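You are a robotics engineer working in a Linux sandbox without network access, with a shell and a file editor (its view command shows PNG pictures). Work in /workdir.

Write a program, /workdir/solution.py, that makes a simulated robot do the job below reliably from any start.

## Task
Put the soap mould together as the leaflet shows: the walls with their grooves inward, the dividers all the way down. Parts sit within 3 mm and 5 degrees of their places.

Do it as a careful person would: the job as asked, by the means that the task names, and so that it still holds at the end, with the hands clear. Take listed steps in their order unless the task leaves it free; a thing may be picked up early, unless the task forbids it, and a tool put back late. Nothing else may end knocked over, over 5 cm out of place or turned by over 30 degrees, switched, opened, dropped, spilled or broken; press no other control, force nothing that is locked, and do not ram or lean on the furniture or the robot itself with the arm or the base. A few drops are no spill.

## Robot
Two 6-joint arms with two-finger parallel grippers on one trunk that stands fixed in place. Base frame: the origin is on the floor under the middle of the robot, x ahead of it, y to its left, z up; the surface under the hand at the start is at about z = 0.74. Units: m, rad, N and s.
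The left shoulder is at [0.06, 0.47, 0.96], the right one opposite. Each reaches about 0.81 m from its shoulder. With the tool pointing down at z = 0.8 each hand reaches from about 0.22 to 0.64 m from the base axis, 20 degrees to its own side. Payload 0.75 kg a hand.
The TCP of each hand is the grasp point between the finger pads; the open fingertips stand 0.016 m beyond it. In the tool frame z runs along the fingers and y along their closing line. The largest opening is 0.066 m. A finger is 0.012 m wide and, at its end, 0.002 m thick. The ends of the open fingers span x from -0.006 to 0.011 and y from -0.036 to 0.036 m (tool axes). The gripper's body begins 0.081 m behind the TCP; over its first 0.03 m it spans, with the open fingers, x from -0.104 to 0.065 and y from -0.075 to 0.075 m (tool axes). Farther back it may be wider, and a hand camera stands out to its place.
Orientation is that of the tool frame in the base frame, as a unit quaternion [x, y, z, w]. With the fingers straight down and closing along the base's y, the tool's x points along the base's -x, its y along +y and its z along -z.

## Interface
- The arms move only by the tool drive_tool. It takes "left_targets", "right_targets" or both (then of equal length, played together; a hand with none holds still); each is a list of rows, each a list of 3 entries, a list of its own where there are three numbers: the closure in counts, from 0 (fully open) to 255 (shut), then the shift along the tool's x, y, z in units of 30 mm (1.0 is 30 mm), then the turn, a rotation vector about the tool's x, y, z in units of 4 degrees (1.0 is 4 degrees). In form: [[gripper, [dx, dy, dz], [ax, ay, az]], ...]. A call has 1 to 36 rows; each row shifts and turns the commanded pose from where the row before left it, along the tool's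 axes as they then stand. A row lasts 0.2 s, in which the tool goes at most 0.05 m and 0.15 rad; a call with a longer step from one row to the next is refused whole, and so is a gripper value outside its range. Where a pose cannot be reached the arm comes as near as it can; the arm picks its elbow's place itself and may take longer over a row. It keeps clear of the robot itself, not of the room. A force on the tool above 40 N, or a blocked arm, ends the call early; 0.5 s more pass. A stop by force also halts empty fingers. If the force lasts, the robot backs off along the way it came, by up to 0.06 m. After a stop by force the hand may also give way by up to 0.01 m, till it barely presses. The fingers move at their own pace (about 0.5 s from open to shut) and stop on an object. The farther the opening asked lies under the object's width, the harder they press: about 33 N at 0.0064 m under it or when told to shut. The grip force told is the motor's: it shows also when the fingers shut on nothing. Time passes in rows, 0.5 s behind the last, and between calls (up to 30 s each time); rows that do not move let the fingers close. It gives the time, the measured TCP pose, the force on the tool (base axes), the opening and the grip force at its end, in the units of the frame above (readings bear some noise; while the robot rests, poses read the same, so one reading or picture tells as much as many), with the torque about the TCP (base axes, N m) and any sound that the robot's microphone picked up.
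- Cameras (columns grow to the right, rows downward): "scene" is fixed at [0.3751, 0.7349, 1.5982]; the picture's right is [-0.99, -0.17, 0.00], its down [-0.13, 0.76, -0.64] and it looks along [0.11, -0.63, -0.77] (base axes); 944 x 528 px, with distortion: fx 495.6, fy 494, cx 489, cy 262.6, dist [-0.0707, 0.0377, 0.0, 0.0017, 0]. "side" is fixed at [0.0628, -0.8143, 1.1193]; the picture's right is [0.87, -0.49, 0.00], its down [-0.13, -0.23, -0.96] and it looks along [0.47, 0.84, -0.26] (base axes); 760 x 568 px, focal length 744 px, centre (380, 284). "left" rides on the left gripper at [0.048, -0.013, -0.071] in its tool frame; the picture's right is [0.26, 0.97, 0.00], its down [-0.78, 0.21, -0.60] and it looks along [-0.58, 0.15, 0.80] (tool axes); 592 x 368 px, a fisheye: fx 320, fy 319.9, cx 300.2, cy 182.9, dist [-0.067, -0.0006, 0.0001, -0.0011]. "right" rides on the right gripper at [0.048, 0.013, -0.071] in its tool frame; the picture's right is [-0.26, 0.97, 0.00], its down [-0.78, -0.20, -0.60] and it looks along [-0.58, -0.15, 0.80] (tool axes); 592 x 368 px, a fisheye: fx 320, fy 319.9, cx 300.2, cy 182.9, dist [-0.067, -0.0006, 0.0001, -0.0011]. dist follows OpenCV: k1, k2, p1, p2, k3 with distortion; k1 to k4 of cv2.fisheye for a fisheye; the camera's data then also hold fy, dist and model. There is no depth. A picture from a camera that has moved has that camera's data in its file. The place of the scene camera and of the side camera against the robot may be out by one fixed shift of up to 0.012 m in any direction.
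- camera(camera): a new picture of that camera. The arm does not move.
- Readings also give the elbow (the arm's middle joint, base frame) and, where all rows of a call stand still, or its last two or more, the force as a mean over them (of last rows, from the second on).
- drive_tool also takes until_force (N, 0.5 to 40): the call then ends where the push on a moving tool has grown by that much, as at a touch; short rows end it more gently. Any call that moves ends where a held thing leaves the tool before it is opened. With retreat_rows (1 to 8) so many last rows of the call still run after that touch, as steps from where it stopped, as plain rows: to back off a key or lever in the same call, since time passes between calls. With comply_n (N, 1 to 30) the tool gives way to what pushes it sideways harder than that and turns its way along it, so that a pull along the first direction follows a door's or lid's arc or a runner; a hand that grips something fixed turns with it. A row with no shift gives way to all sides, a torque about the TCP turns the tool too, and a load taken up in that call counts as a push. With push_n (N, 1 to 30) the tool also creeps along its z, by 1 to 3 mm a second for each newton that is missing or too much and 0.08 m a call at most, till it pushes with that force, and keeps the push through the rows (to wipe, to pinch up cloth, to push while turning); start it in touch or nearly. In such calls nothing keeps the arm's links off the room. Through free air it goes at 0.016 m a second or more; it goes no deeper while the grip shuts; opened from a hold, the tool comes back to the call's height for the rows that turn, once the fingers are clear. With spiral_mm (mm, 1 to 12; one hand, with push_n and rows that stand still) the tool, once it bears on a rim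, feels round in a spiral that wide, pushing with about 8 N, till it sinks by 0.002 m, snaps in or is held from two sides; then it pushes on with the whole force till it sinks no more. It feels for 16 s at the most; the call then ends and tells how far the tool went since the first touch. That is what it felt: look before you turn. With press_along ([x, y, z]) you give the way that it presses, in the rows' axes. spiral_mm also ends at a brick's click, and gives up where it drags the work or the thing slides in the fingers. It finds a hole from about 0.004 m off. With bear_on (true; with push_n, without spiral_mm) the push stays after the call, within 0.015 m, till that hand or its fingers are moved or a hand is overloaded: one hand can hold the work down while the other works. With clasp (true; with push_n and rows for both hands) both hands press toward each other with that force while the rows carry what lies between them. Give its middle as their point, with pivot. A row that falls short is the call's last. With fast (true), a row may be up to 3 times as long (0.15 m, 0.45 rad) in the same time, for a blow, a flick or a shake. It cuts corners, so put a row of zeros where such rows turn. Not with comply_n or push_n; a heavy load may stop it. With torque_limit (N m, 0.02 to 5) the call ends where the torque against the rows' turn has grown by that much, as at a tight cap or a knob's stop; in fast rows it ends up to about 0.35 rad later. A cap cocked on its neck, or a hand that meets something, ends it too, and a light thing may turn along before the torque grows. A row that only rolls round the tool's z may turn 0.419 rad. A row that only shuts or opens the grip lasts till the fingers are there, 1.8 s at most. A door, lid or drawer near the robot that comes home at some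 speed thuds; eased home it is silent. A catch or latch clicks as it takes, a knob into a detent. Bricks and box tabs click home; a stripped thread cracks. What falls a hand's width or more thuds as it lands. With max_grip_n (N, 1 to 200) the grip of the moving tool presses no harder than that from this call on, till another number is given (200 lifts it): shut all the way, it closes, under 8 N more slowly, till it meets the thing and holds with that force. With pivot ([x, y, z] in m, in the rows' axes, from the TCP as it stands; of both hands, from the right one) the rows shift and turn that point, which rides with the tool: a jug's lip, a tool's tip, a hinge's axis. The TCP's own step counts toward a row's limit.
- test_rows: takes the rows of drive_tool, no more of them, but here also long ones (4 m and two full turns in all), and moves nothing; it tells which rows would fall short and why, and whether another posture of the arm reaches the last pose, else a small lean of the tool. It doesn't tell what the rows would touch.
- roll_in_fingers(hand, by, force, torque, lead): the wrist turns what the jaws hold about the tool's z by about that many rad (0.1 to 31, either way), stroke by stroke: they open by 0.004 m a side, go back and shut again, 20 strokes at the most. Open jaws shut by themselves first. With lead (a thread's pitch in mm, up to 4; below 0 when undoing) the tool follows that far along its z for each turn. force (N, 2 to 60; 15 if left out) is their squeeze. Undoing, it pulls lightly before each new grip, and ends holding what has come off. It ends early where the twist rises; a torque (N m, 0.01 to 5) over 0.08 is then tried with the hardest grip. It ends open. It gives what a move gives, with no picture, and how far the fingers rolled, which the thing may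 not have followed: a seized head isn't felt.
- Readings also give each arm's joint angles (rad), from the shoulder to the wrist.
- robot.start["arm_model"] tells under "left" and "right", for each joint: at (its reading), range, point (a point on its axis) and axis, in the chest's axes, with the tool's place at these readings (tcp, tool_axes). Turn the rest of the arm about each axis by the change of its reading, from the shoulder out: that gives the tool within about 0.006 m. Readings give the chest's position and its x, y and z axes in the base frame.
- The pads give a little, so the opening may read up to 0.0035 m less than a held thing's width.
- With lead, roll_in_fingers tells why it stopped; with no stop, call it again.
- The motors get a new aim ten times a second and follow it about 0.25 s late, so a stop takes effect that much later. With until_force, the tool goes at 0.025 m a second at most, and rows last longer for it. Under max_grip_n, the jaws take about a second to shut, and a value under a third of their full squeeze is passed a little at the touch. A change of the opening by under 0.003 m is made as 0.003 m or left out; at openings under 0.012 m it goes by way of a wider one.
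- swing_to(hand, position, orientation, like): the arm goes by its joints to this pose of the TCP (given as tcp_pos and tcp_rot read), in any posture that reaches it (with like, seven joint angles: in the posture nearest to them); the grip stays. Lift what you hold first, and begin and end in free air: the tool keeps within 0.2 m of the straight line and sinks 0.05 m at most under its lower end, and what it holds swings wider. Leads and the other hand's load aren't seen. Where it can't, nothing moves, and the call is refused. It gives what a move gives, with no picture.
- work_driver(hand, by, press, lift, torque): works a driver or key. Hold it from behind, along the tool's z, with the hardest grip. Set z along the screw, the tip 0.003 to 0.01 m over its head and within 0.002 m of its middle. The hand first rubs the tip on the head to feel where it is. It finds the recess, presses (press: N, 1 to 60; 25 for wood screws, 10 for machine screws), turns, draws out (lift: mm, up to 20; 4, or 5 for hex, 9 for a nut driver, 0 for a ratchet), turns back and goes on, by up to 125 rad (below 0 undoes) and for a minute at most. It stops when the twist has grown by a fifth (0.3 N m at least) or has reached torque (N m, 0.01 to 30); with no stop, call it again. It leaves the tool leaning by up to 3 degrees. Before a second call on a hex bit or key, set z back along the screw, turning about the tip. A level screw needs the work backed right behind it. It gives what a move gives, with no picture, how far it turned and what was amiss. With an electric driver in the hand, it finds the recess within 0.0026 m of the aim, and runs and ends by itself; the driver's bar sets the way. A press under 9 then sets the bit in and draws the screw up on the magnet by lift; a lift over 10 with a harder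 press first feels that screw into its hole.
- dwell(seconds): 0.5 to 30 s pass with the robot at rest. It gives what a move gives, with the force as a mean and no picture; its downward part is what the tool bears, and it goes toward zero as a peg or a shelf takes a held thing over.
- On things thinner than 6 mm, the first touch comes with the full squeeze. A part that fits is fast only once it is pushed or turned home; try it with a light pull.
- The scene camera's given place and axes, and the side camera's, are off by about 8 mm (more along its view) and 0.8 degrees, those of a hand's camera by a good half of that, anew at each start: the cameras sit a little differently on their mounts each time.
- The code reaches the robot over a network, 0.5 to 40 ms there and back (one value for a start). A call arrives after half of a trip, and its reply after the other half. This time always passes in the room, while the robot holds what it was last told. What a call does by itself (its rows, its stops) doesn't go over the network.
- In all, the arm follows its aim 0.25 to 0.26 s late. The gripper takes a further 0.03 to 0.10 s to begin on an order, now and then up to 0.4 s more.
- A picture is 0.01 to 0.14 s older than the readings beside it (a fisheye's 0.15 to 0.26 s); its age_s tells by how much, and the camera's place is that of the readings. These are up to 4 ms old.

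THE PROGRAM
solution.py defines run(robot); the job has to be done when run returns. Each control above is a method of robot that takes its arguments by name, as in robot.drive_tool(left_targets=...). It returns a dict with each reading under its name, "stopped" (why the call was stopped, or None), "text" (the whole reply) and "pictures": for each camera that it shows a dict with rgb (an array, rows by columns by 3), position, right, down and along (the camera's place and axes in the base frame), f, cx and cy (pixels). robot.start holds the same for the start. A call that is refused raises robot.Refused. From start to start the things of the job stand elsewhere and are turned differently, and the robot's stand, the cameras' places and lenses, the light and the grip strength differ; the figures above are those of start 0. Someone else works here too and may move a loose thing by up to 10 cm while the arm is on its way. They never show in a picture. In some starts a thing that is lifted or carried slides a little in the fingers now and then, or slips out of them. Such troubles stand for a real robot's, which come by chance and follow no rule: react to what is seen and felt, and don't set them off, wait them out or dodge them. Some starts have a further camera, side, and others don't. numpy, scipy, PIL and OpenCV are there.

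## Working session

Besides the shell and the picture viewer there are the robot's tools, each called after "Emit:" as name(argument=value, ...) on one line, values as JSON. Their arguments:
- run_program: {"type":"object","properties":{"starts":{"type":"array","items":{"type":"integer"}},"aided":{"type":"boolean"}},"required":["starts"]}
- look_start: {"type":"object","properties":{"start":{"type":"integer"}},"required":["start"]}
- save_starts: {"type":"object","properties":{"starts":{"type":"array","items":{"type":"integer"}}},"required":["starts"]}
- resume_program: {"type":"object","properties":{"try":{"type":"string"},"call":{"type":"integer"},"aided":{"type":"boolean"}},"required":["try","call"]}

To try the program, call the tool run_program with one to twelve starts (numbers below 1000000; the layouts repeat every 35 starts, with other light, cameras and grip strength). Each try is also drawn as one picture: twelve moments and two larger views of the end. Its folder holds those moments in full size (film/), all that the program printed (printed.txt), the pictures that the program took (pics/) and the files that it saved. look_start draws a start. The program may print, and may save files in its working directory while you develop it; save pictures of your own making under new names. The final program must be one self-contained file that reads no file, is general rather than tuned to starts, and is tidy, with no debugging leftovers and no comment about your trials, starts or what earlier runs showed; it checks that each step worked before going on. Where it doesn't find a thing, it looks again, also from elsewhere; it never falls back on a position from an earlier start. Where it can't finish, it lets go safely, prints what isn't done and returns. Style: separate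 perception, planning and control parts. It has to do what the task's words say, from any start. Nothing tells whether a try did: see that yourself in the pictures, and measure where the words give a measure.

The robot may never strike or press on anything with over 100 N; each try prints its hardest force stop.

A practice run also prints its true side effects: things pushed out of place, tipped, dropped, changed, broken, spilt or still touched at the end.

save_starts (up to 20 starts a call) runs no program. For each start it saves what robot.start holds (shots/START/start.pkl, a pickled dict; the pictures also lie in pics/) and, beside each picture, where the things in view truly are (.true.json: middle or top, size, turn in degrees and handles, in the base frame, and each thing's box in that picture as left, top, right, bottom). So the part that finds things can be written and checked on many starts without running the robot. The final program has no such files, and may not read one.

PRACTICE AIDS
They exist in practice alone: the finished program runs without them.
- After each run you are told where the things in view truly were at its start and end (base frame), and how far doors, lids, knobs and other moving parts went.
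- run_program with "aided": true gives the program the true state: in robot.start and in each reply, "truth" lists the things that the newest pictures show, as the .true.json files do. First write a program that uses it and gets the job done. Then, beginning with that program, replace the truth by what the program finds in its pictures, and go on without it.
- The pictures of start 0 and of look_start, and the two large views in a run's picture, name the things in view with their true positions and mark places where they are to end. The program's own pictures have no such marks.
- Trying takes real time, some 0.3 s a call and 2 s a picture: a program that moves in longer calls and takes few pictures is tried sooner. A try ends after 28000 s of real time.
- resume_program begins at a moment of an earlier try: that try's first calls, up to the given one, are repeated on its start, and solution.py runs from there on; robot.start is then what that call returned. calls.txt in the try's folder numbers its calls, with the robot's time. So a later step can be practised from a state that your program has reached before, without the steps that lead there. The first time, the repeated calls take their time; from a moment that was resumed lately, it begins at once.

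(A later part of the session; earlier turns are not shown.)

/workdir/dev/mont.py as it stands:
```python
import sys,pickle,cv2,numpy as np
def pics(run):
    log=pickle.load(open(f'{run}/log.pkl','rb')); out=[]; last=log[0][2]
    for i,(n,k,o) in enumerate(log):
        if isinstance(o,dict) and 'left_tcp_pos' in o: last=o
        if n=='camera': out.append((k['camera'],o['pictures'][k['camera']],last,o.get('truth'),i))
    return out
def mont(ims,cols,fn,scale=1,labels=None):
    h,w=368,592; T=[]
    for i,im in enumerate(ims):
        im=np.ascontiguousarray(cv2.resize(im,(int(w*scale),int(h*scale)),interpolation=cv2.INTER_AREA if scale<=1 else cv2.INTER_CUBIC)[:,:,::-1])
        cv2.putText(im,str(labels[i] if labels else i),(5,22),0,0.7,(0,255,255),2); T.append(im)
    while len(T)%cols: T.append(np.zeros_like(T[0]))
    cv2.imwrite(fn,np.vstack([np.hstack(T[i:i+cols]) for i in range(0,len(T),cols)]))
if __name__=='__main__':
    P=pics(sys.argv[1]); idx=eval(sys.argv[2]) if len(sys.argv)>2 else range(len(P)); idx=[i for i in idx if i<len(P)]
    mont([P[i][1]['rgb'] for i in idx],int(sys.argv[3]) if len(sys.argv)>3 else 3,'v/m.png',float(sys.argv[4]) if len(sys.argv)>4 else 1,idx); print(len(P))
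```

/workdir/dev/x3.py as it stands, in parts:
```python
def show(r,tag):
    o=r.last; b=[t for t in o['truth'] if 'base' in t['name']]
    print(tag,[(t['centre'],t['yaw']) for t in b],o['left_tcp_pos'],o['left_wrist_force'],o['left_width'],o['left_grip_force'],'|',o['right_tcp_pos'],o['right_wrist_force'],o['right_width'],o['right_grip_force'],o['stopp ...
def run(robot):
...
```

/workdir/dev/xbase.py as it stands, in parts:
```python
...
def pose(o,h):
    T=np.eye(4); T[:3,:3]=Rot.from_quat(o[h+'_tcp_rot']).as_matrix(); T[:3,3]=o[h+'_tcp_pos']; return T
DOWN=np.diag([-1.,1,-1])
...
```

Emit:
run_program(starts=[0], aided=true)

```text
start 0: the program ran to its end; ended at 100 s after 99 calls; force stops 0; side effects: none; picture: runs/005_start0/film.png
truly, at the start (base frame, m): soap mould base middle [0.484, -0.012, 0.765], turned -165.0 degrees; long side wall middle [0.509, 0.175, 0.762], turned 6.0 degrees; short end wall middle [0.433, 0.435, 0.762], turned 17.0 degrees; long side wall middle [0.543, 0.262, 0.762], turned -11.0 degrees; short end wall middle [0.45, 0.352, 0.762], turned 17.0 degrees; long divider middle [0.482, -0.247, 0.768], turned 27.0 degrees; short divider middle [0.503, -0.288, 0.777], turned 27.0 degrees; short divider middle [0.524, -0.329, 0.777], turned 27.0 degrees; short divider middle [0.545, -0.37, 0.777], turned 27.0 degrees; divider rack middle [0.513, -0.308, 0.754], turned -63.0 degrees
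truly, at the end (base frame, m): soap mould base middle [0.483, -0.012, 0.765], turned -165.0 degrees; long side wall middle [0.506, 0.174, 0.762], turned 6.0 degrees; short end wall middle [0.433, 0.435, 0.762], turned 17.0 degrees; long side wall middle [0.543, 0.262, 0.762], turned -11.0 degrees; short end wall middle [0.45, 0.352, 0.762], turned 17.0 degrees; long divider middle [0.481, -0.246, 0.768], turned 27.0 degrees; short divider middle [0.503, -0.287, 0.777], turned 27.0 degrees; short divider middle [0.524, -0.328, 0.777], turned 27.0 degrees; short divider middle [0.545, -0.369, 0.777], turned 27.0 degrees; divider rack middle [0.513, -0.307, 0.754], turned -63.0 degrees
0 0.066 0.066
50 0.053 0.053
100 0.04 0.04
150 0.027 0.027
200 0.014 0.014
230 0.006 0.006
255 0.0 0.0
grasp [([0.484, -0.012, 0.765], -165.0)] [0.5128, 0.1717, 0.7768] [2.9, -1.1, 8.0] 0.0215 33.4 | [0.3008, -0.4484, 0.997] [0.9, 0.4, -0.9] 0.066 0.1 None
lift [([0.484, -0.012, 0.765], -165.0)] [0.5036, 0.178, 0.8331] [-0.1, 0.8, -6.8] 0.0215 33.0 | [0.3008, -0.4484, 0.9971] [0.1, 0.0, -0.9] 0.066 0.1 None
div [([0.484, -0.012, 0.765], -165.0)] [0.5073, 0.175, 0.9022] [-0.7, -0.7, -4.6] 0.066 0.0 | [0.5056, -0.2849, 0.8078] [4.3, 0.3, 9.6] 0.003 33.4 None
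above [([0.484, -0.012, 0.765], -165.0)] [0.4002, 0.298, 0.9432] [4.9, -3.0, -1.6] 0.066 0.0 | [0.4421, -0.0576, 0.8063] [2.5, 2.8, 2.4] 0.0658 0.0 None
press [([0.484, -0.012, 0.765], -165.0)] [0.4001, 0.2979, 0.9435] [3.7, -3.1, -1.8] 0.066 0.1 | [0.4417, -0.058, 0.7969] [1.7, 3.0, 3.0] 0.0658 0.2 None
press [([0.484, -0.012, 0.765], -165.0)] [0.4001, 0.2979, 0.9436] [3.6, -1.5, -1.3] 0.066 0.1 | [0.4414, -0.0579, 0.7867] [1.7, 2.1, 1.8] 0.0658 0.0 None
press [([0.484, -0.012, 0.765], -165.0)] [0.4001, 0.298, 0.9437] [3.3, -1.6, -1.0] 0.066 0.1 | [0.4419, -0.0574, 0.7858] [-9.9, -10.2, 12.7] 0.066 0.2 None
press [([0.484, -0.012, 0.765], -165.0)] [0.4, 0.298, 0.9439] [3.2, -2.0, -1.7] 0.066 0.0 | [0.4432, -0.0562, 0.7861] [-9.0, -10.2, 22.9] 0.066 0.9 None
press [([0.484, -0.012, 0.765], -165.0)] [0.4, 0.298, 0.944] [3.5, -2.0, -2.4] 0.066 0.1 | [0.4457, -0.0532, 0.7864] [-11.4, -13.3, 30.1] 0.066 0.2 None
drag [([0.484, -0.012, 0.765], -165.0)] [0.3998, 0.2982, 0.9441] [3.3, -1.3, -0.7] 0.066 0.0 | [0.4456, -0.0529, 0.787] [8.6, 3.9, 29.8] 0.066 0.4 None
drag [([0.484, -0.012, 0.765], -165.0)] [0.3998, 0.2982, 0.9442] [3.0, -2.4, -1.8] 0.066 0.1 | [0.4448, -0.0535, 0.7876] [17.2, 9.6, 25.6] 0.0655 0.2 None
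drag [([0.484, -0.012, 0.765], -165.0)] [0.3998, 0.2982, 0.9444] [2.7, -1.2, -1.5] 0.066 0.0 | [0.428, -0.055, 0.788] [18.0, 9.6, 25.3] 0.0655 0.0 None
drag [([0.484, -0.012, 0.765], -165.0)] [0.3998, 0.2983, 0.9446] [3.2, -1.7, -1.2] 0.066 0.2 | [0.41, -0.0543, 0.7879] [19.0, 8.1, 27.9] 0.0658 0.1 None
drag [([0.484, -0.012, 0.765], -165.0)] [0.3999, 0.2981, 0.945] [3.0, -2.4, -1.5] 0.066 0.1 | [0.3906, -0.053, 0.7882] [19.1, 8.0, 28.9] 0.0658 0.0 None
```

```bash
cd /workdir; python3 dev/mont.py runs/005_start0 "[6,7,12,14,15,16,17,20,21,22,23,24,25,26,27,28]" 4 0.8
```

```text
40
```

View /workdir/v/m.png

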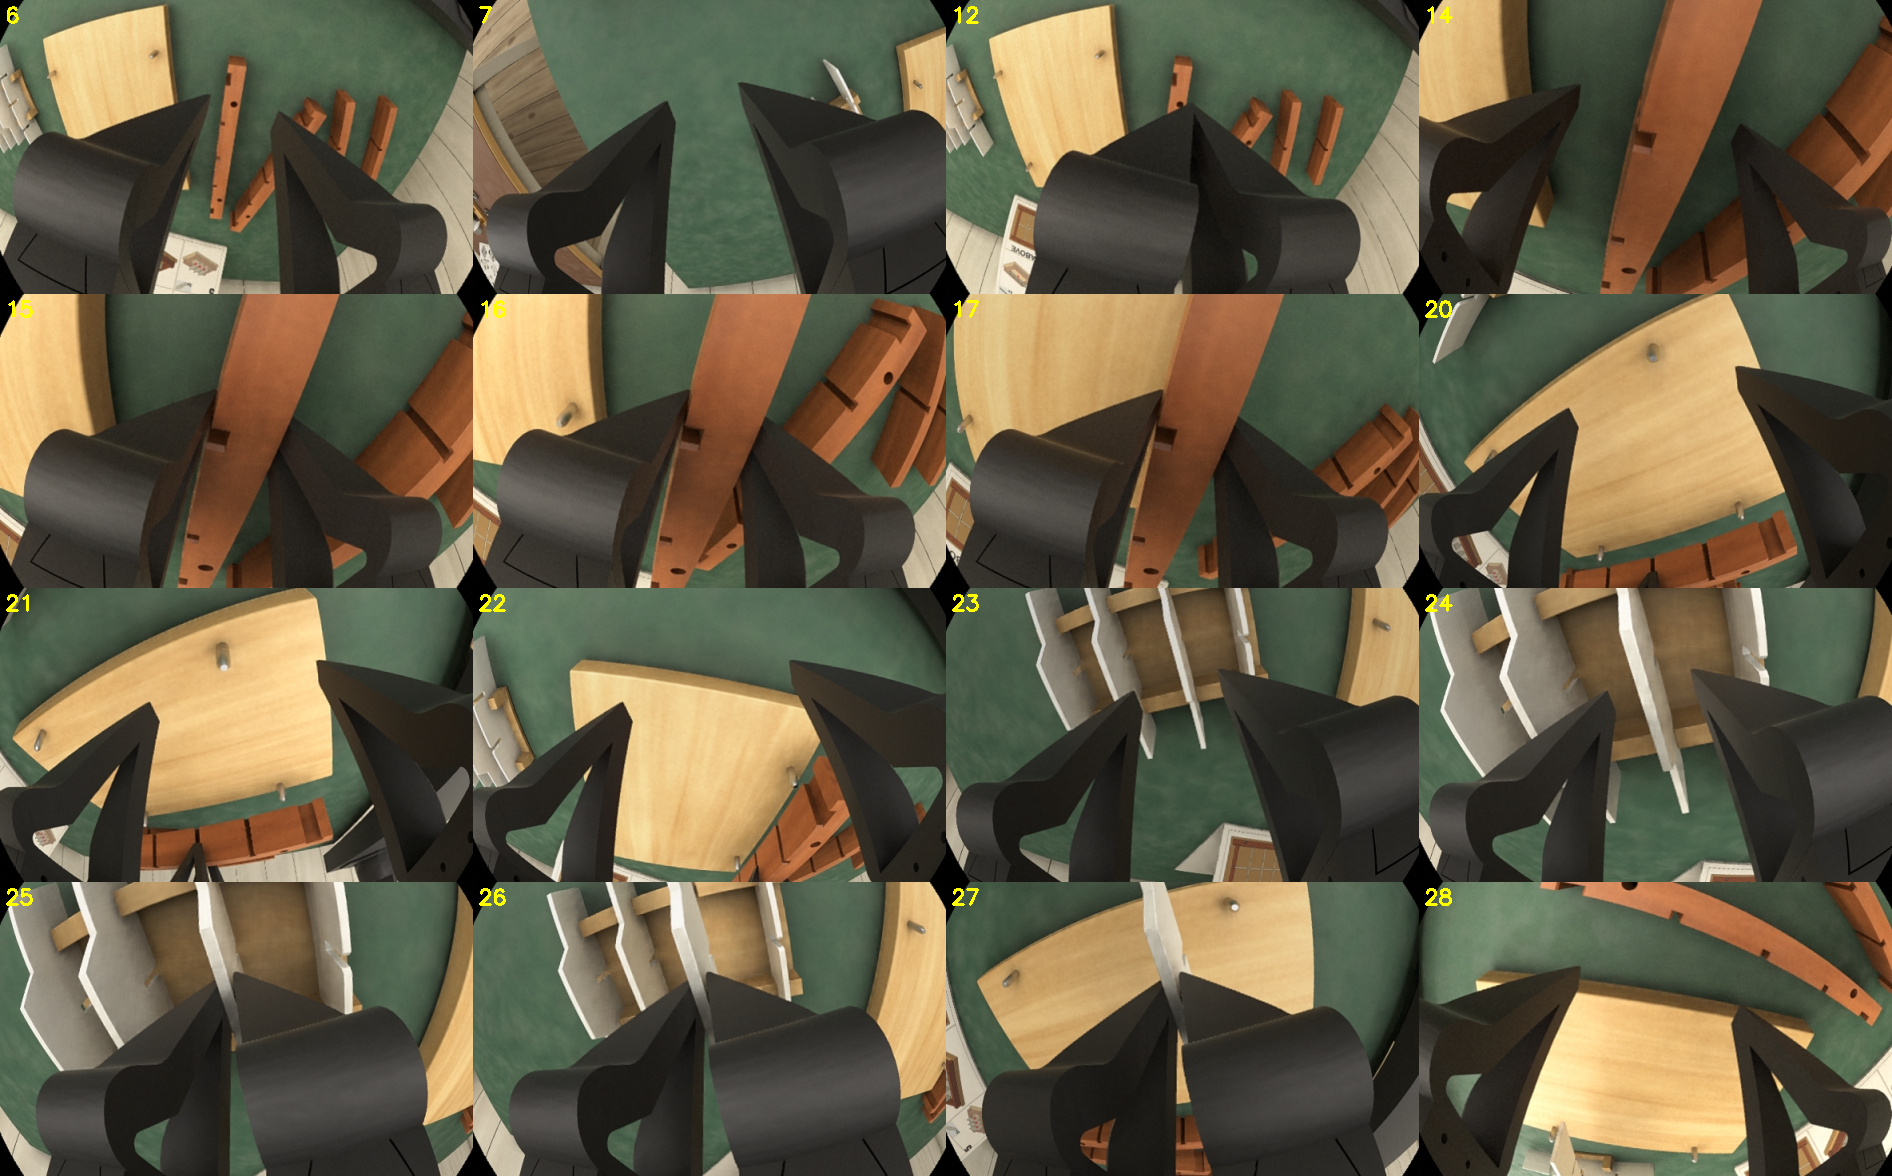

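```bash
mkdir -p /workdir/src; cd /workdir; cat > src/10_geometry.py <<'EOF'
# ============================================================================
# Geometry: poses are 4 x 4 matrices, lengths in metres, angles in radians
# ============================================================================

MM = 1e-3
DEG = math.pi / 180
UP = np.array([0.0, 0.0, 1.0])


def rotation(vector):
    return cv2.Rodrigues(np.asarray(vector, float))[0]


def rotation_vector(matrix):
    return Rotation.from_matrix(matrix).as_rotvec()


def pose(position=(0, 0, 0), turn=(0, 0, 0)):
    out = np.eye(4)
    out[:3, :3] = rotation(turn)
    out[:3, 3] = position
    return out


def flat_pose(x, y, z, yaw):
    return pose((x, y, z), (0, 0, yaw))


def inverse(a):
    out = np.eye(4)
    out[:3, :3] = a[:3, :3].T
    out[:3, 3] = -a[:3, :3].T @ a[:3, 3]
    return out


def carry(a, points):
    """Points of a's frame, in the frame that a is given in."""
    return np.asarray(points) @ a[:3, :3].T + a[:3, 3]


def shifted(a, shift):
    out = a.copy()
    out[:3, 3] += shift
    return out


def nudged(a, step):
    """The pose shifted by step[:3] and turned about its own origin by step[3:]."""
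    out = shifted(a, step[:3])
    out[:3, :3] = rotation(step[3:]) @ a[:3, :3]
    return out


def difference(a, b):
    """The step that nudges b onto a."""
    return np.r_[a[:3, 3] - b[:3, 3], rotation_vector(a[:3, :3] @ b[:3, :3].T)]


def yaw_of(a):
    return math.atan2(a[1, 0], a[0, 0])


def wrap(angle, period=2 * math.pi):
    return (angle + period / 2) % period - period / 2


def unit(v):
    return v / np.maximum(np.linalg.norm(v, axis=-1, keepdims=True), 1e-12)


def skew(v):
    return np.array([[0, -v[2], v[1]], [v[2], 0, -v[0]], [-v[1], v[0], 0]])


EOF
cat > src/00_head.py <<'EOF'
import itertools
import math

import cv2
import numpy as np
from scipy import ndimage, optimize
from scipy.spatial.transform import Rotation

EOF
cat > dev/shapes_param.py <<'EOF'
TABLE, WALL, BOARD, PLASTIC, DARK, RACK, STEEL = range(7)
DIM=dict(t=.026,px=.095,py=.088,pr=.004,ph=.024,ptip=.002,pc=.004,
 xe=.125,we=.0162,de=.006,s=.06,wn=.0052,dn=.005,hx=.095,hy=.0,hr=.0046,c=.0015,
 ewn=.0052,edn=.005,ls=.06,lw=.0052,ld=.023,tb=.04,tt=.03,sw=.0052,sd=.023,
 rail=.012,rw=.0056,LL=.292,LT=.022,LH=.045,EL=.165,ET=.015,EH=.045,BL=.31,BW=.216,DL=.244,DT=.004,SL=.165,SH=.062,DH=.045)
class Shape:
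    SPACING=3*MM
    def __init__(s,colour):
        s.colour=colour; s.boxes=[]; s.samples=[]
    def box(s,lo,hi): s.boxes.append((lo,hi))
    def edge(s,a,b,na,nb,n=None):
        a,b=np.array(a,float),np.array(b,float); L=np.linalg.norm(b-a)
        n=n or max(1,int(round(L/s.SPACING+0.017)))
        n=s.counts.pop(0) if s.counts else n; s.used.append(n)
        for f in (np.arange(n)+.5)/n: s.samples.append((a+f*(b-a),(b-a)/L,na,nb))
        s.lengths+= [L/n]*n; s.ids+=[len(s.used)]*n
    counts=None
    def start(s,counts): s.counts=list(counts) if counts else None; s.used=[]; s.lengths=[]; s.ids=[]; return s
    def prism(s,outline,lo,hi,axes=(0,1,2),top=None,side_hi=None):
        def p3(u,v,w):
            o=np.zeros(3); o[list(axes)]=u,v,w; return o
        outline=np.array(outline,float); top=outline if top is None else np.array(top,float)
        n=len(outline); d=unit(np.roll(outline,-1,0)-outline); out=[p3(e[1],-e[0],0) for e in d]
        for i in range(n):
            j=(i+1)%n
            s.edge(p3(*outline[i],lo),p3(*outline[j],lo),p3(0,0,-1),out[i])
            s.edge(p3(*top[i],hi),p3(*top[j],hi),p3(0,0,1),out[i])
            s.edge(p3(*outline[j],lo),p3(*outline[j],hi if side_hi is None else side_hi),out[i],out[j])
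    def ring(s,x,y,z,r,sign,n=12):
        for a in np.arange(n)*2*math.pi/n:
            e=np.array([math.cos(a),math.sin(a),0]); s.samples.append((np.array([x,y,z])+r*e,np.cross(UP,e),UP,sign*e)); s.lengths.append(2*math.pi*r/n); s.ids.append(len(s.used)+1000+len(s.ids))
    def done(s):
        s.boxes=np.array(s.boxes,float); s.points,s.tangents,s.normal_a,s.normal_b=np.array(s.samples,float).transpose(1,0,2)
        s.lengths=np.array(s.lengths); s.ids=np.array(s.ids)
        s.bounds=np.array([s.boxes[:,0].min(0),s.boxes[:,1].max(0)]); return s
def grooved(L,T,H,grooves,c,counts):
    s=Shape(WALL).start(counts)
    def outline(c):
        o=[(-L/2,-T/2)]
        for x,w,d in grooves: o+=[(x-w/2-c,-T/2),(x-w/2-c,-T/2+d),(x+w/2+c,-T/2+d),(x+w/2+c,-T/2)]
        return o+[(L/2,-T/2),(L/2,T/2),(-L/2,T/2)]
    s.prism(outline(0),0,H,top=outline(c),side_hi=H-c)
    x0=-L/2
    for x,w,d in grooves:
        s.box((x0,-T/2,0),(x-w/2,T/2,H)); s.box((x-w/2-MM,-T/2+d,0),(x+w/2+MM,T/2,H)); x0=x+w/2
    s.box((x0,-T/2,0),(L/2,T/2,H))
    return s
def shapes(D,C={}):
    g=type('g',(),D); S={}
    n=(g.wn,g.dn)
    s=grooved(g.LL,g.LT,g.LH,[(-g.xe,g.we,g.de),(-g.s,*n),(0,*n),(g.s,*n),(g.xe,g.we,g.de)],g.c,C.get('side'))
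    for x in (-g.hx,g.hx): s.ring(x,g.hy,g.LH,g.hr,-1)
    S['side']=s.done()
    S['end']=grooved(g.EL,g.ET,g.EH,[(0,g.ewn,g.edn)],g.c,C.get('end')).done()
    s=Shape(BOARD).start(C.get('base')); a,b=g.BL/2,g.BW/2
    s.prism([(-a,-b),(a,-b),(a,b),(-a,b)],0,g.t); s.box((-a,-b,0),(a,b,g.t))
    for x in (-g.px,g.px):
        for y in (-g.py,g.py):
            s.box((x-g.pr,y-g.pr,g.t),(x+g.pr,y+g.pr,g.t+g.ph)); s.ring(x,y,g.t+g.ph,g.ptip,1,8)
    S['base']=s.done()
    s=Shape(PLASTIC).start(C.get('long')); a=g.DL/2; h=g.DH; t=g.DT/2; o=[(-a,0),(a,0),(a,h)]; w=g.lw/2; x0=a
    for x in (g.ls,0,-g.ls):
        o+=[(x+w+g.c,h),(x+w,h-g.c),(x+w,h-g.ld),(x-w,h-g.ld),(x-w,h-g.c),(x-w-g.c,h)]; s.box((x+w,-t,0),(x0,t,h)); x0=x-w
    s.box((-a,-t,0),(x0,t,h)); s.box((-a,-t,0),(a,t,h-g.ld))
    s.prism(o+[(-a,h)],-t,t,(0,2,1)); S['long']=s.done()
    s=Shape(PLASTIC).start(C.get('short')); a=g.SL/2; w=g.sw/2; H=g.SH
    s.prism([(-a,0),(-w,0),(-w,g.sd),(w,g.sd),(w,0),(a,0),(a,h),(g.tb,h),(g.tt,H),(-g.tt,H),(-g.tb,h),(-a,h)],-t,t,(0,2,1))
    s.box((-a,-t,0),(-w,t,h)); s.box((w,-t,0),(a,t,h)); s.box((-a,-t,g.sd),(a,t,h)); s.box((-g.tt,-t,g.sd),(g.tt,t,H)); m=(g.tt+g.tb)/2; s.box((-m,-t,g.sd),(m,t,(h+H)/2))
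    S['short']=s.done()
    s=Shape(RACK).start(C.get('rack')); a,b=.087,.052; s.box((-a,-b,0),(a,b,.006))
    cuts=[-a]+[x+k*g.rw/2 for x in (-.069,-.023,.023,.069) for k in (-1,1)]+[a]
    for y0,y1 in ((-b,-b+g.rail),(b-g.rail,b)):
        for x0,x1 in zip(cuts[::2],cuts[1::2]):
            s.box((x0,y0,0),(x1,y1,.028))
            s.edge((x0,y0,.028),(x1,y0,.028),UP,(0,-1,0)); s.edge((x0,y1,.028),(x1,y1,.028),UP,(0,1,0))
        for k in (-1,1):
            s.edge((k*a,y0,.028),(k*a,y1,.028),UP,(k,0,0))
    for k in (-1,1):
        s.edge((-a,k*b,0),(a,k*b,0),-UP,(0,k,0)); s.edge((k*a,-b,0),(k*a,b,0),-UP,(k,0,0)); s.edge((k*a,-b+g.rail,.006),(k*a,b-g.rail,.006),UP,(k,0,0))
        for j in (-1,1): s.edge((k*a,j*b,0),(k*a,j*b,.028),(k,0,0),(0,j,0))
    S['rack']=s.done()
    return S
EOF
cat > dev/col.py <<'EOF'
exec(open('src/00_head.py').read()); exec(open('src/10_geometry.py').read())
import pickle
# finger pictures across starts + colour statistics
ims=[pickle.load(open(f'shots/{s}/start.pkl','rb'))['pictures'] for s in range(35)]
out=[]
for h in ('left','right'):
    A=np.array([p[h]['rgb'] for p in ims]).astype(float)
    dark=(A.max(3)<90)&(A.max(3)-A.min(3)<14)
    out.append(np.repeat((dark.mean(0)*255)[:,:,None],3,2))
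    print(h,set((p[h]['f'],p[h]['fy'],p[h]['cx'],p[h]['cy'],tuple(p[h]['dist'])) for p in ims))
top=np.hstack(out)
T=[cv2.resize(ims[s][h]['rgb'][:,:,::-1],(296,184),interpolation=cv2.INTER_AREA) for s in range(1,11) for h in ('left','right')]
cv2.imwrite('v/m.png',np.vstack([top]+[np.hstack(T[i:i+4]) for i in range(0,20,4)]))
for s in range(6):
    d=pickle.load(open(f'shots/{s}/start.pkl','rb'))
    for h in ('left','right'):
        p=d['pictures'][h]; C=np.eye(4); C[:3,:3]=np.c_[p['right'],p['down'],p['along']]; C[:3,3]=p['position']
        T=np.eye(4); T[:3,:3]=Rotation.from_quat(d[h+'_tcp_rot']).as_matrix(); T[:3,3]=d[h+'_tcp_pos']
        M=inverse(T)@C; print(s,h,np.round(M[:3,3]*1000,1),np.round(np.degrees(rotation_vector(M[:3,:3])),2))
EOF
python3 dev/col.py
```

```text
left {(320.0, 319.9, 300.2, 182.9, (np.float64(-0.067), np.float64(-0.0006), np.float64(0.0001), np.float64(-0.0011)))}
right {(320.0, 319.9, 300.2, 182.9, (np.float64(-0.067), np.float64(-0.0006), np.float64(0.0001), np.float64(-0.0011)))}
0 left [ 48.8 -13.  -72.5] [-31.23 -24.06  72.38]
0 right [ 47.2  12.7 -70.5] [-25.71 -33.39 100.74]
1 left [ 47.8 -12.3 -71.9] [-31.15 -23.98  72.47]
1 right [ 48.8  12.5 -71. ] [-25.71 -33.44 100.88]
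2 left [ 48.4 -12.3 -71.7] [-31.23 -23.93  72.47]
2 right [ 47.9  11.9 -70.7] [-25.83 -33.34 100.89]
3 left [ 48.5 -12.6 -72. ] [-31.17 -24.04  72.44]
3 right [ 47.8  12.3 -70.8] [-25.69 -33.51 100.8 ]
4 left [ 48.6 -12.6 -72.3] [-31.1  -24.    72.41]
4 right [ 47.7  11.9 -71. ] [-25.6  -33.48 100.75]
5 left [ 47.8 -13.5 -72.1] [-31.1  -23.9   72.56]
5 right [ 48.   13.2 -71. ] [-25.59 -33.48 100.78][ WARN:0@3.274] global loadsave.cpp:1063 imwrite_ Unsupported depth image for selected encoder is fallbacked to CV_8U.
```

View /workdir/v/m.png

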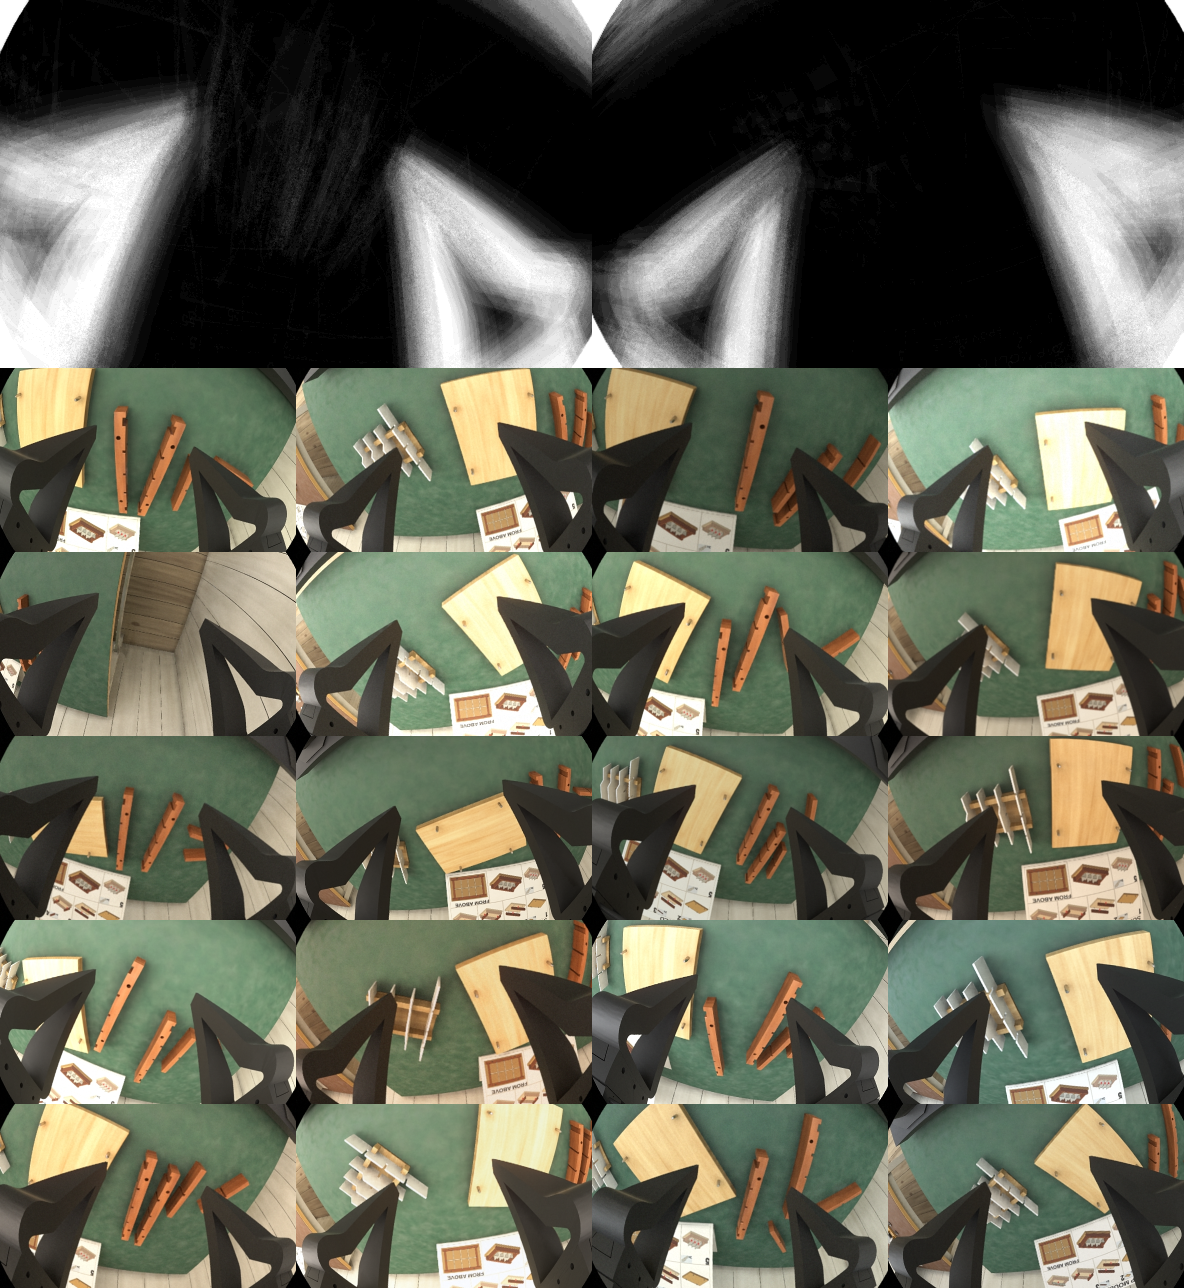

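```bash
cd /workdir; cat > dev/z.py <<'EOF'
import sys; sys.path.insert(0,'dev')
from mont import *
P=pics('runs/005_start0')
def big(i):
    im=(255*(P[i][1]['rgb']/255.)**0.55).astype(np.uint8)[80:,:,::-1]
    im=cv2.resize(im,None,fx=1.6,fy=1.6,interpolation=cv2.INTER_CUBIC)
    for x in range(0,592,50): cv2.line(im,(int(x*1.6),0),(int(x*1.6),8),(0,0,255)); cv2.putText(im,str(x),(int(x*1.6),20),0,0.4,(0,0,255))
    for y in range(100,368,50): cv2.line(im,(0,int((y-80)*1.6)),(8,int((y-80)*1.6)),(0,0,255)); cv2.putText(im,str(y),(10,int((y-80)*1.6)),0,0.4,(0,0,255))
    return im
cv2.imwrite('v/m.png',np.vstack([np.hstack([big(i),big(i+1)]) for i in (0,4,8)]))
EOF
python3 dev/z.py
```

```text
(no output)
```

View /workdir/v/m.png

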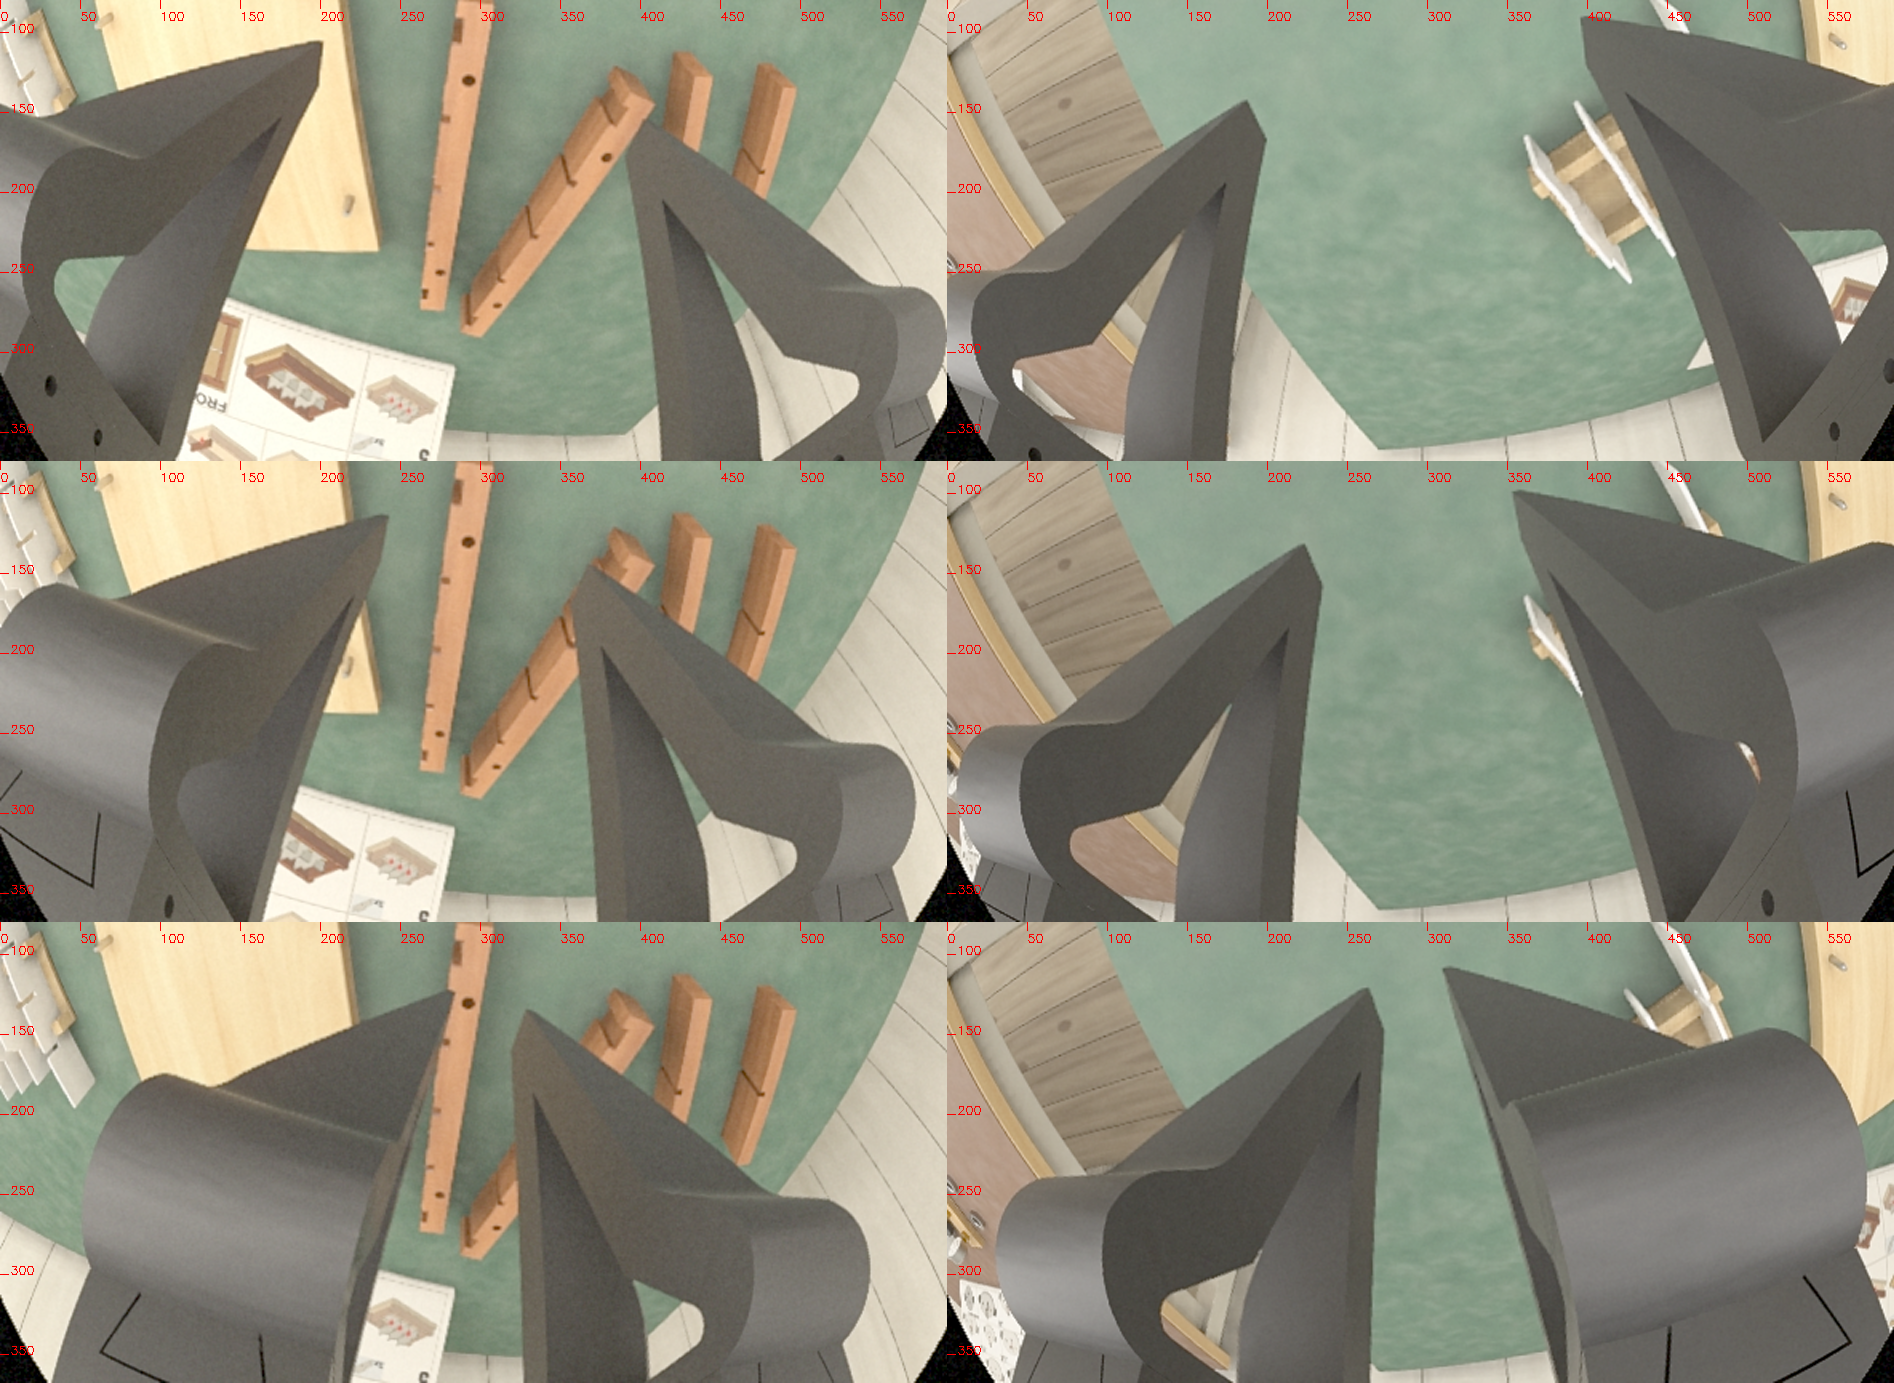

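```bash
cd /workdir; cat > dev/lens0.py <<'EOF'
class Lens:
    """Projection between a camera's frame (right, down, along) and its pixels."""

    def __init__(self, data):
        self.height, self.width = data["rgb"].shape[:2]
        self.focal = np.array([data["f"], data.get("fy", data["f"])], float)
        self.centre = np.array([data["cx"], data["cy"]], float) - 0.5
        self.fisheye = data.get("model") == "fisheye"
        self.dist = np.r_[np.asarray(data.get("dist", ()), float), np.zeros(5)][:5]

    def project(self, points):
        x, y, z = np.moveaxis(points, -1, 0)
        k = self.dist
        if self.fisheye:
            r = np.maximum(np.hypot(x, y), 1e-9)
            t = np.minimum(np.arctan2(r, z), 1.45)
            s = t * t
            scale = t * (1 + s * (k[0] + s * (k[1] + s * (k[2] + s * k[3])))) / r
            flat = np.stack([x * scale, y * scale], -1)
        else:
            z = np.maximum(z, 1e-3)
            x, y = x / z, y / z
            s = np.minimum(x * x + y * y, 3.0)
            scale = 1 + s * (k[0] + s * (k[1] + s * k[4]))
            flat = np.stack([x * scale + 2 * k[2] * x * y + k[3] * (s + 2 * x * x),
                             y * scale + k[2] * (s + 2 * y * y) + 2 * k[3] * x * y], -1)
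        return flat * self.focal + self.centre

    def slopes(self, points):
        """Pixels per metre for a move of each point along each axis: n x 2 x 3."""
        here = self.project(points)
        return np.stack([self.project(points + 1e-6 * e) - here for e in np.eye(3)], -1) * 1e6

    def rays(self, pixels):
        pixels = np.asarray(pixels, float)
        flat = (pixels - self.centre) / self.focal
        for _ in range(8):
            if self.fisheye:
                t = np.maximum(np.linalg.norm(flat, axis=-1, keepdims=True), 1e-9)
                ray = np.concatenate([flat / t * np.sin(t), np.cos(t)], -1)
            else:
                ray = unit(np.concatenate([flat, np.ones_like(flat[..., :1])], -1))
            flat = flat + (pixels - self.project(ray)) / self.focal
        return ray

    def inside(self, pixels, margin=0):
        u, v = pixels[..., 0], pixels[..., 1]
        return (u >= margin) & (v >= margin) & (u <= self.width - 1 - margin) & (v <= self.height - 1 - margin)
def cam_pose(p):
    C=np.eye(4); C[:3,:3]=Rotation.from_matrix(np.c_[p['right'],p['down'],p['along']]).as_matrix(); C[:3,3]=p['position']; return C
def tcp_pose(o,h):
    T=np.eye(4); T[:3,:3]=Rotation.from_quat(o[h+'_tcp_rot']).as_matrix(); T[:3,3]=o[h+'_tcp_pos']; return T
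def sample(im,uv):
    uv=np.asarray(uv,np.float32)
    return cv2.remap(im,uv[...,0],uv[...,1],cv2.INTER_LINEAR,borderMode=cv2.BORDER_REPLICATE)
EOF
cat > dev/pre.py <<'EOF'
import sys,pickle,json,glob,time; sys.path.insert(0,'dev')
for f in ('src/00_head.py','src/10_geometry.py','dev/shapes_param.py','dev/lens0.py'): exec(open(f).read())
from mont import pics,mont
np.set_printoptions(precision=3,suppress=True,linewidth=200)
def truth(s):
    th={}
    for f in sorted(glob.glob(f'shots/{s}/pics/*.true.json')):
        for t in json.load(open(f))['things']: th[(t['name'],tuple(t['centre']))]=t
    return list(th.values())
KIND={'soap mould base':'base','long side wall':'side','short end wall':'end','long divider':'long','short divider':'short','divider rack':'rack'}
def tpose(t): return flat_pose(t['centre'][0],t['centre'][1],t['foot_top_z'][0],t['yaw']*DEG)
EOF
cat > dev/col.py <<'EOF'
exec(open('dev/pre.py').read())
import matplotlib; matplotlib.use('Agg'); import matplotlib.pyplot as plt
def chroma(rgb):
    l=np.log(rgb.astype(np.float32)+4); return np.stack([l[...,0]-l[...,1],l[...,1]-l[...,2]],-1)
fig,ax=plt.subplots(2,4,figsize=(18,9)); ax=ax.ravel()
def table_chroma(p):
    rgb=cv2.blur(p['rgb'],(3,3)); L=Lens(p); C=cam_pose(p)
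    g=np.stack(np.meshgrid(np.arange(.27,.75,.01),np.arange(-.6,.6,.01),[.74]),-1).reshape(-1,3)
    uv=L.project(carry(inverse(C),g)); uv=uv[L.inside(uv)]; c=sample(rgb,uv[None])[0]; c=c[c.max(1)>45]; ch=chroma(c); sc=ch[:,1]-ch[:,0]*1.5
    ch=ch[(ch[:,0]<np.percentile(ch[:,0],40))]
    return np.median(ch,0)
R=[]
for s in range(35):
    d=pickle.load(open(f'shots/{s}/start.pkl','rb'))
    for k,c in enumerate(('left','right','scene','side')):
        p=d['pictures'][c]
        try: t=table_chroma(p)
        except: continue
        R.append((k,*t))
        if c in('left','right'):
            rgb=cv2.blur(p['rgb'],(3,3))[::4,::4].reshape(-1,3); ch=chroma(rgb)
            ax[1].scatter(*(ch-t)[::5].T,c=rgb[::5]/255,s=2); ax[2].scatter((ch-t)[::5,0],np.log(rgb[::5,1]+4.),c=rgb[::5]/255,s=2)
        if c=='scene':
            rgb=cv2.blur(p['rgb'],(3,3))[::8,::8].reshape(-1,3); ch=chroma(rgb)
            ax[3].scatter(*(ch-t)[::3].T,c=rgb[::3]/255,s=2)
R=np.array(R); ax[0].scatter(R[:,1],R[:,2],c=R[:,0])
P=pics('runs/004_start0')
for c,p,o,_,_ in P:
    if c in ('left','right'):
        rgb=cv2.blur(p['rgb'],(3,3))[::4,::4].reshape(-1,3); ch=chroma(rgb); k=4 if c=='left' else 6
        ax[k].scatter(*ch[::4].T,c=rgb[::4]/255,s=2); ax[k+1].scatter(ch[::4,0],np.log(rgb[::4,1]+4.),c=rgb[::4]/255,s=2)
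for a in ax: a.set_facecolor((.6,.7,1)); a.grid()
plt.tight_layout(); plt.savefig('v/m.png',dpi=100)
EOF
python3 dev/col.py 2>&1 | tail -3
```

```text
    import matplotlib; matplotlib.use('Agg'); import matplotlib.pyplot as plt
    ^^^^^^^^^^^^^^^^^
ModuleNotFoundError: No module named 'matplotlib'
```

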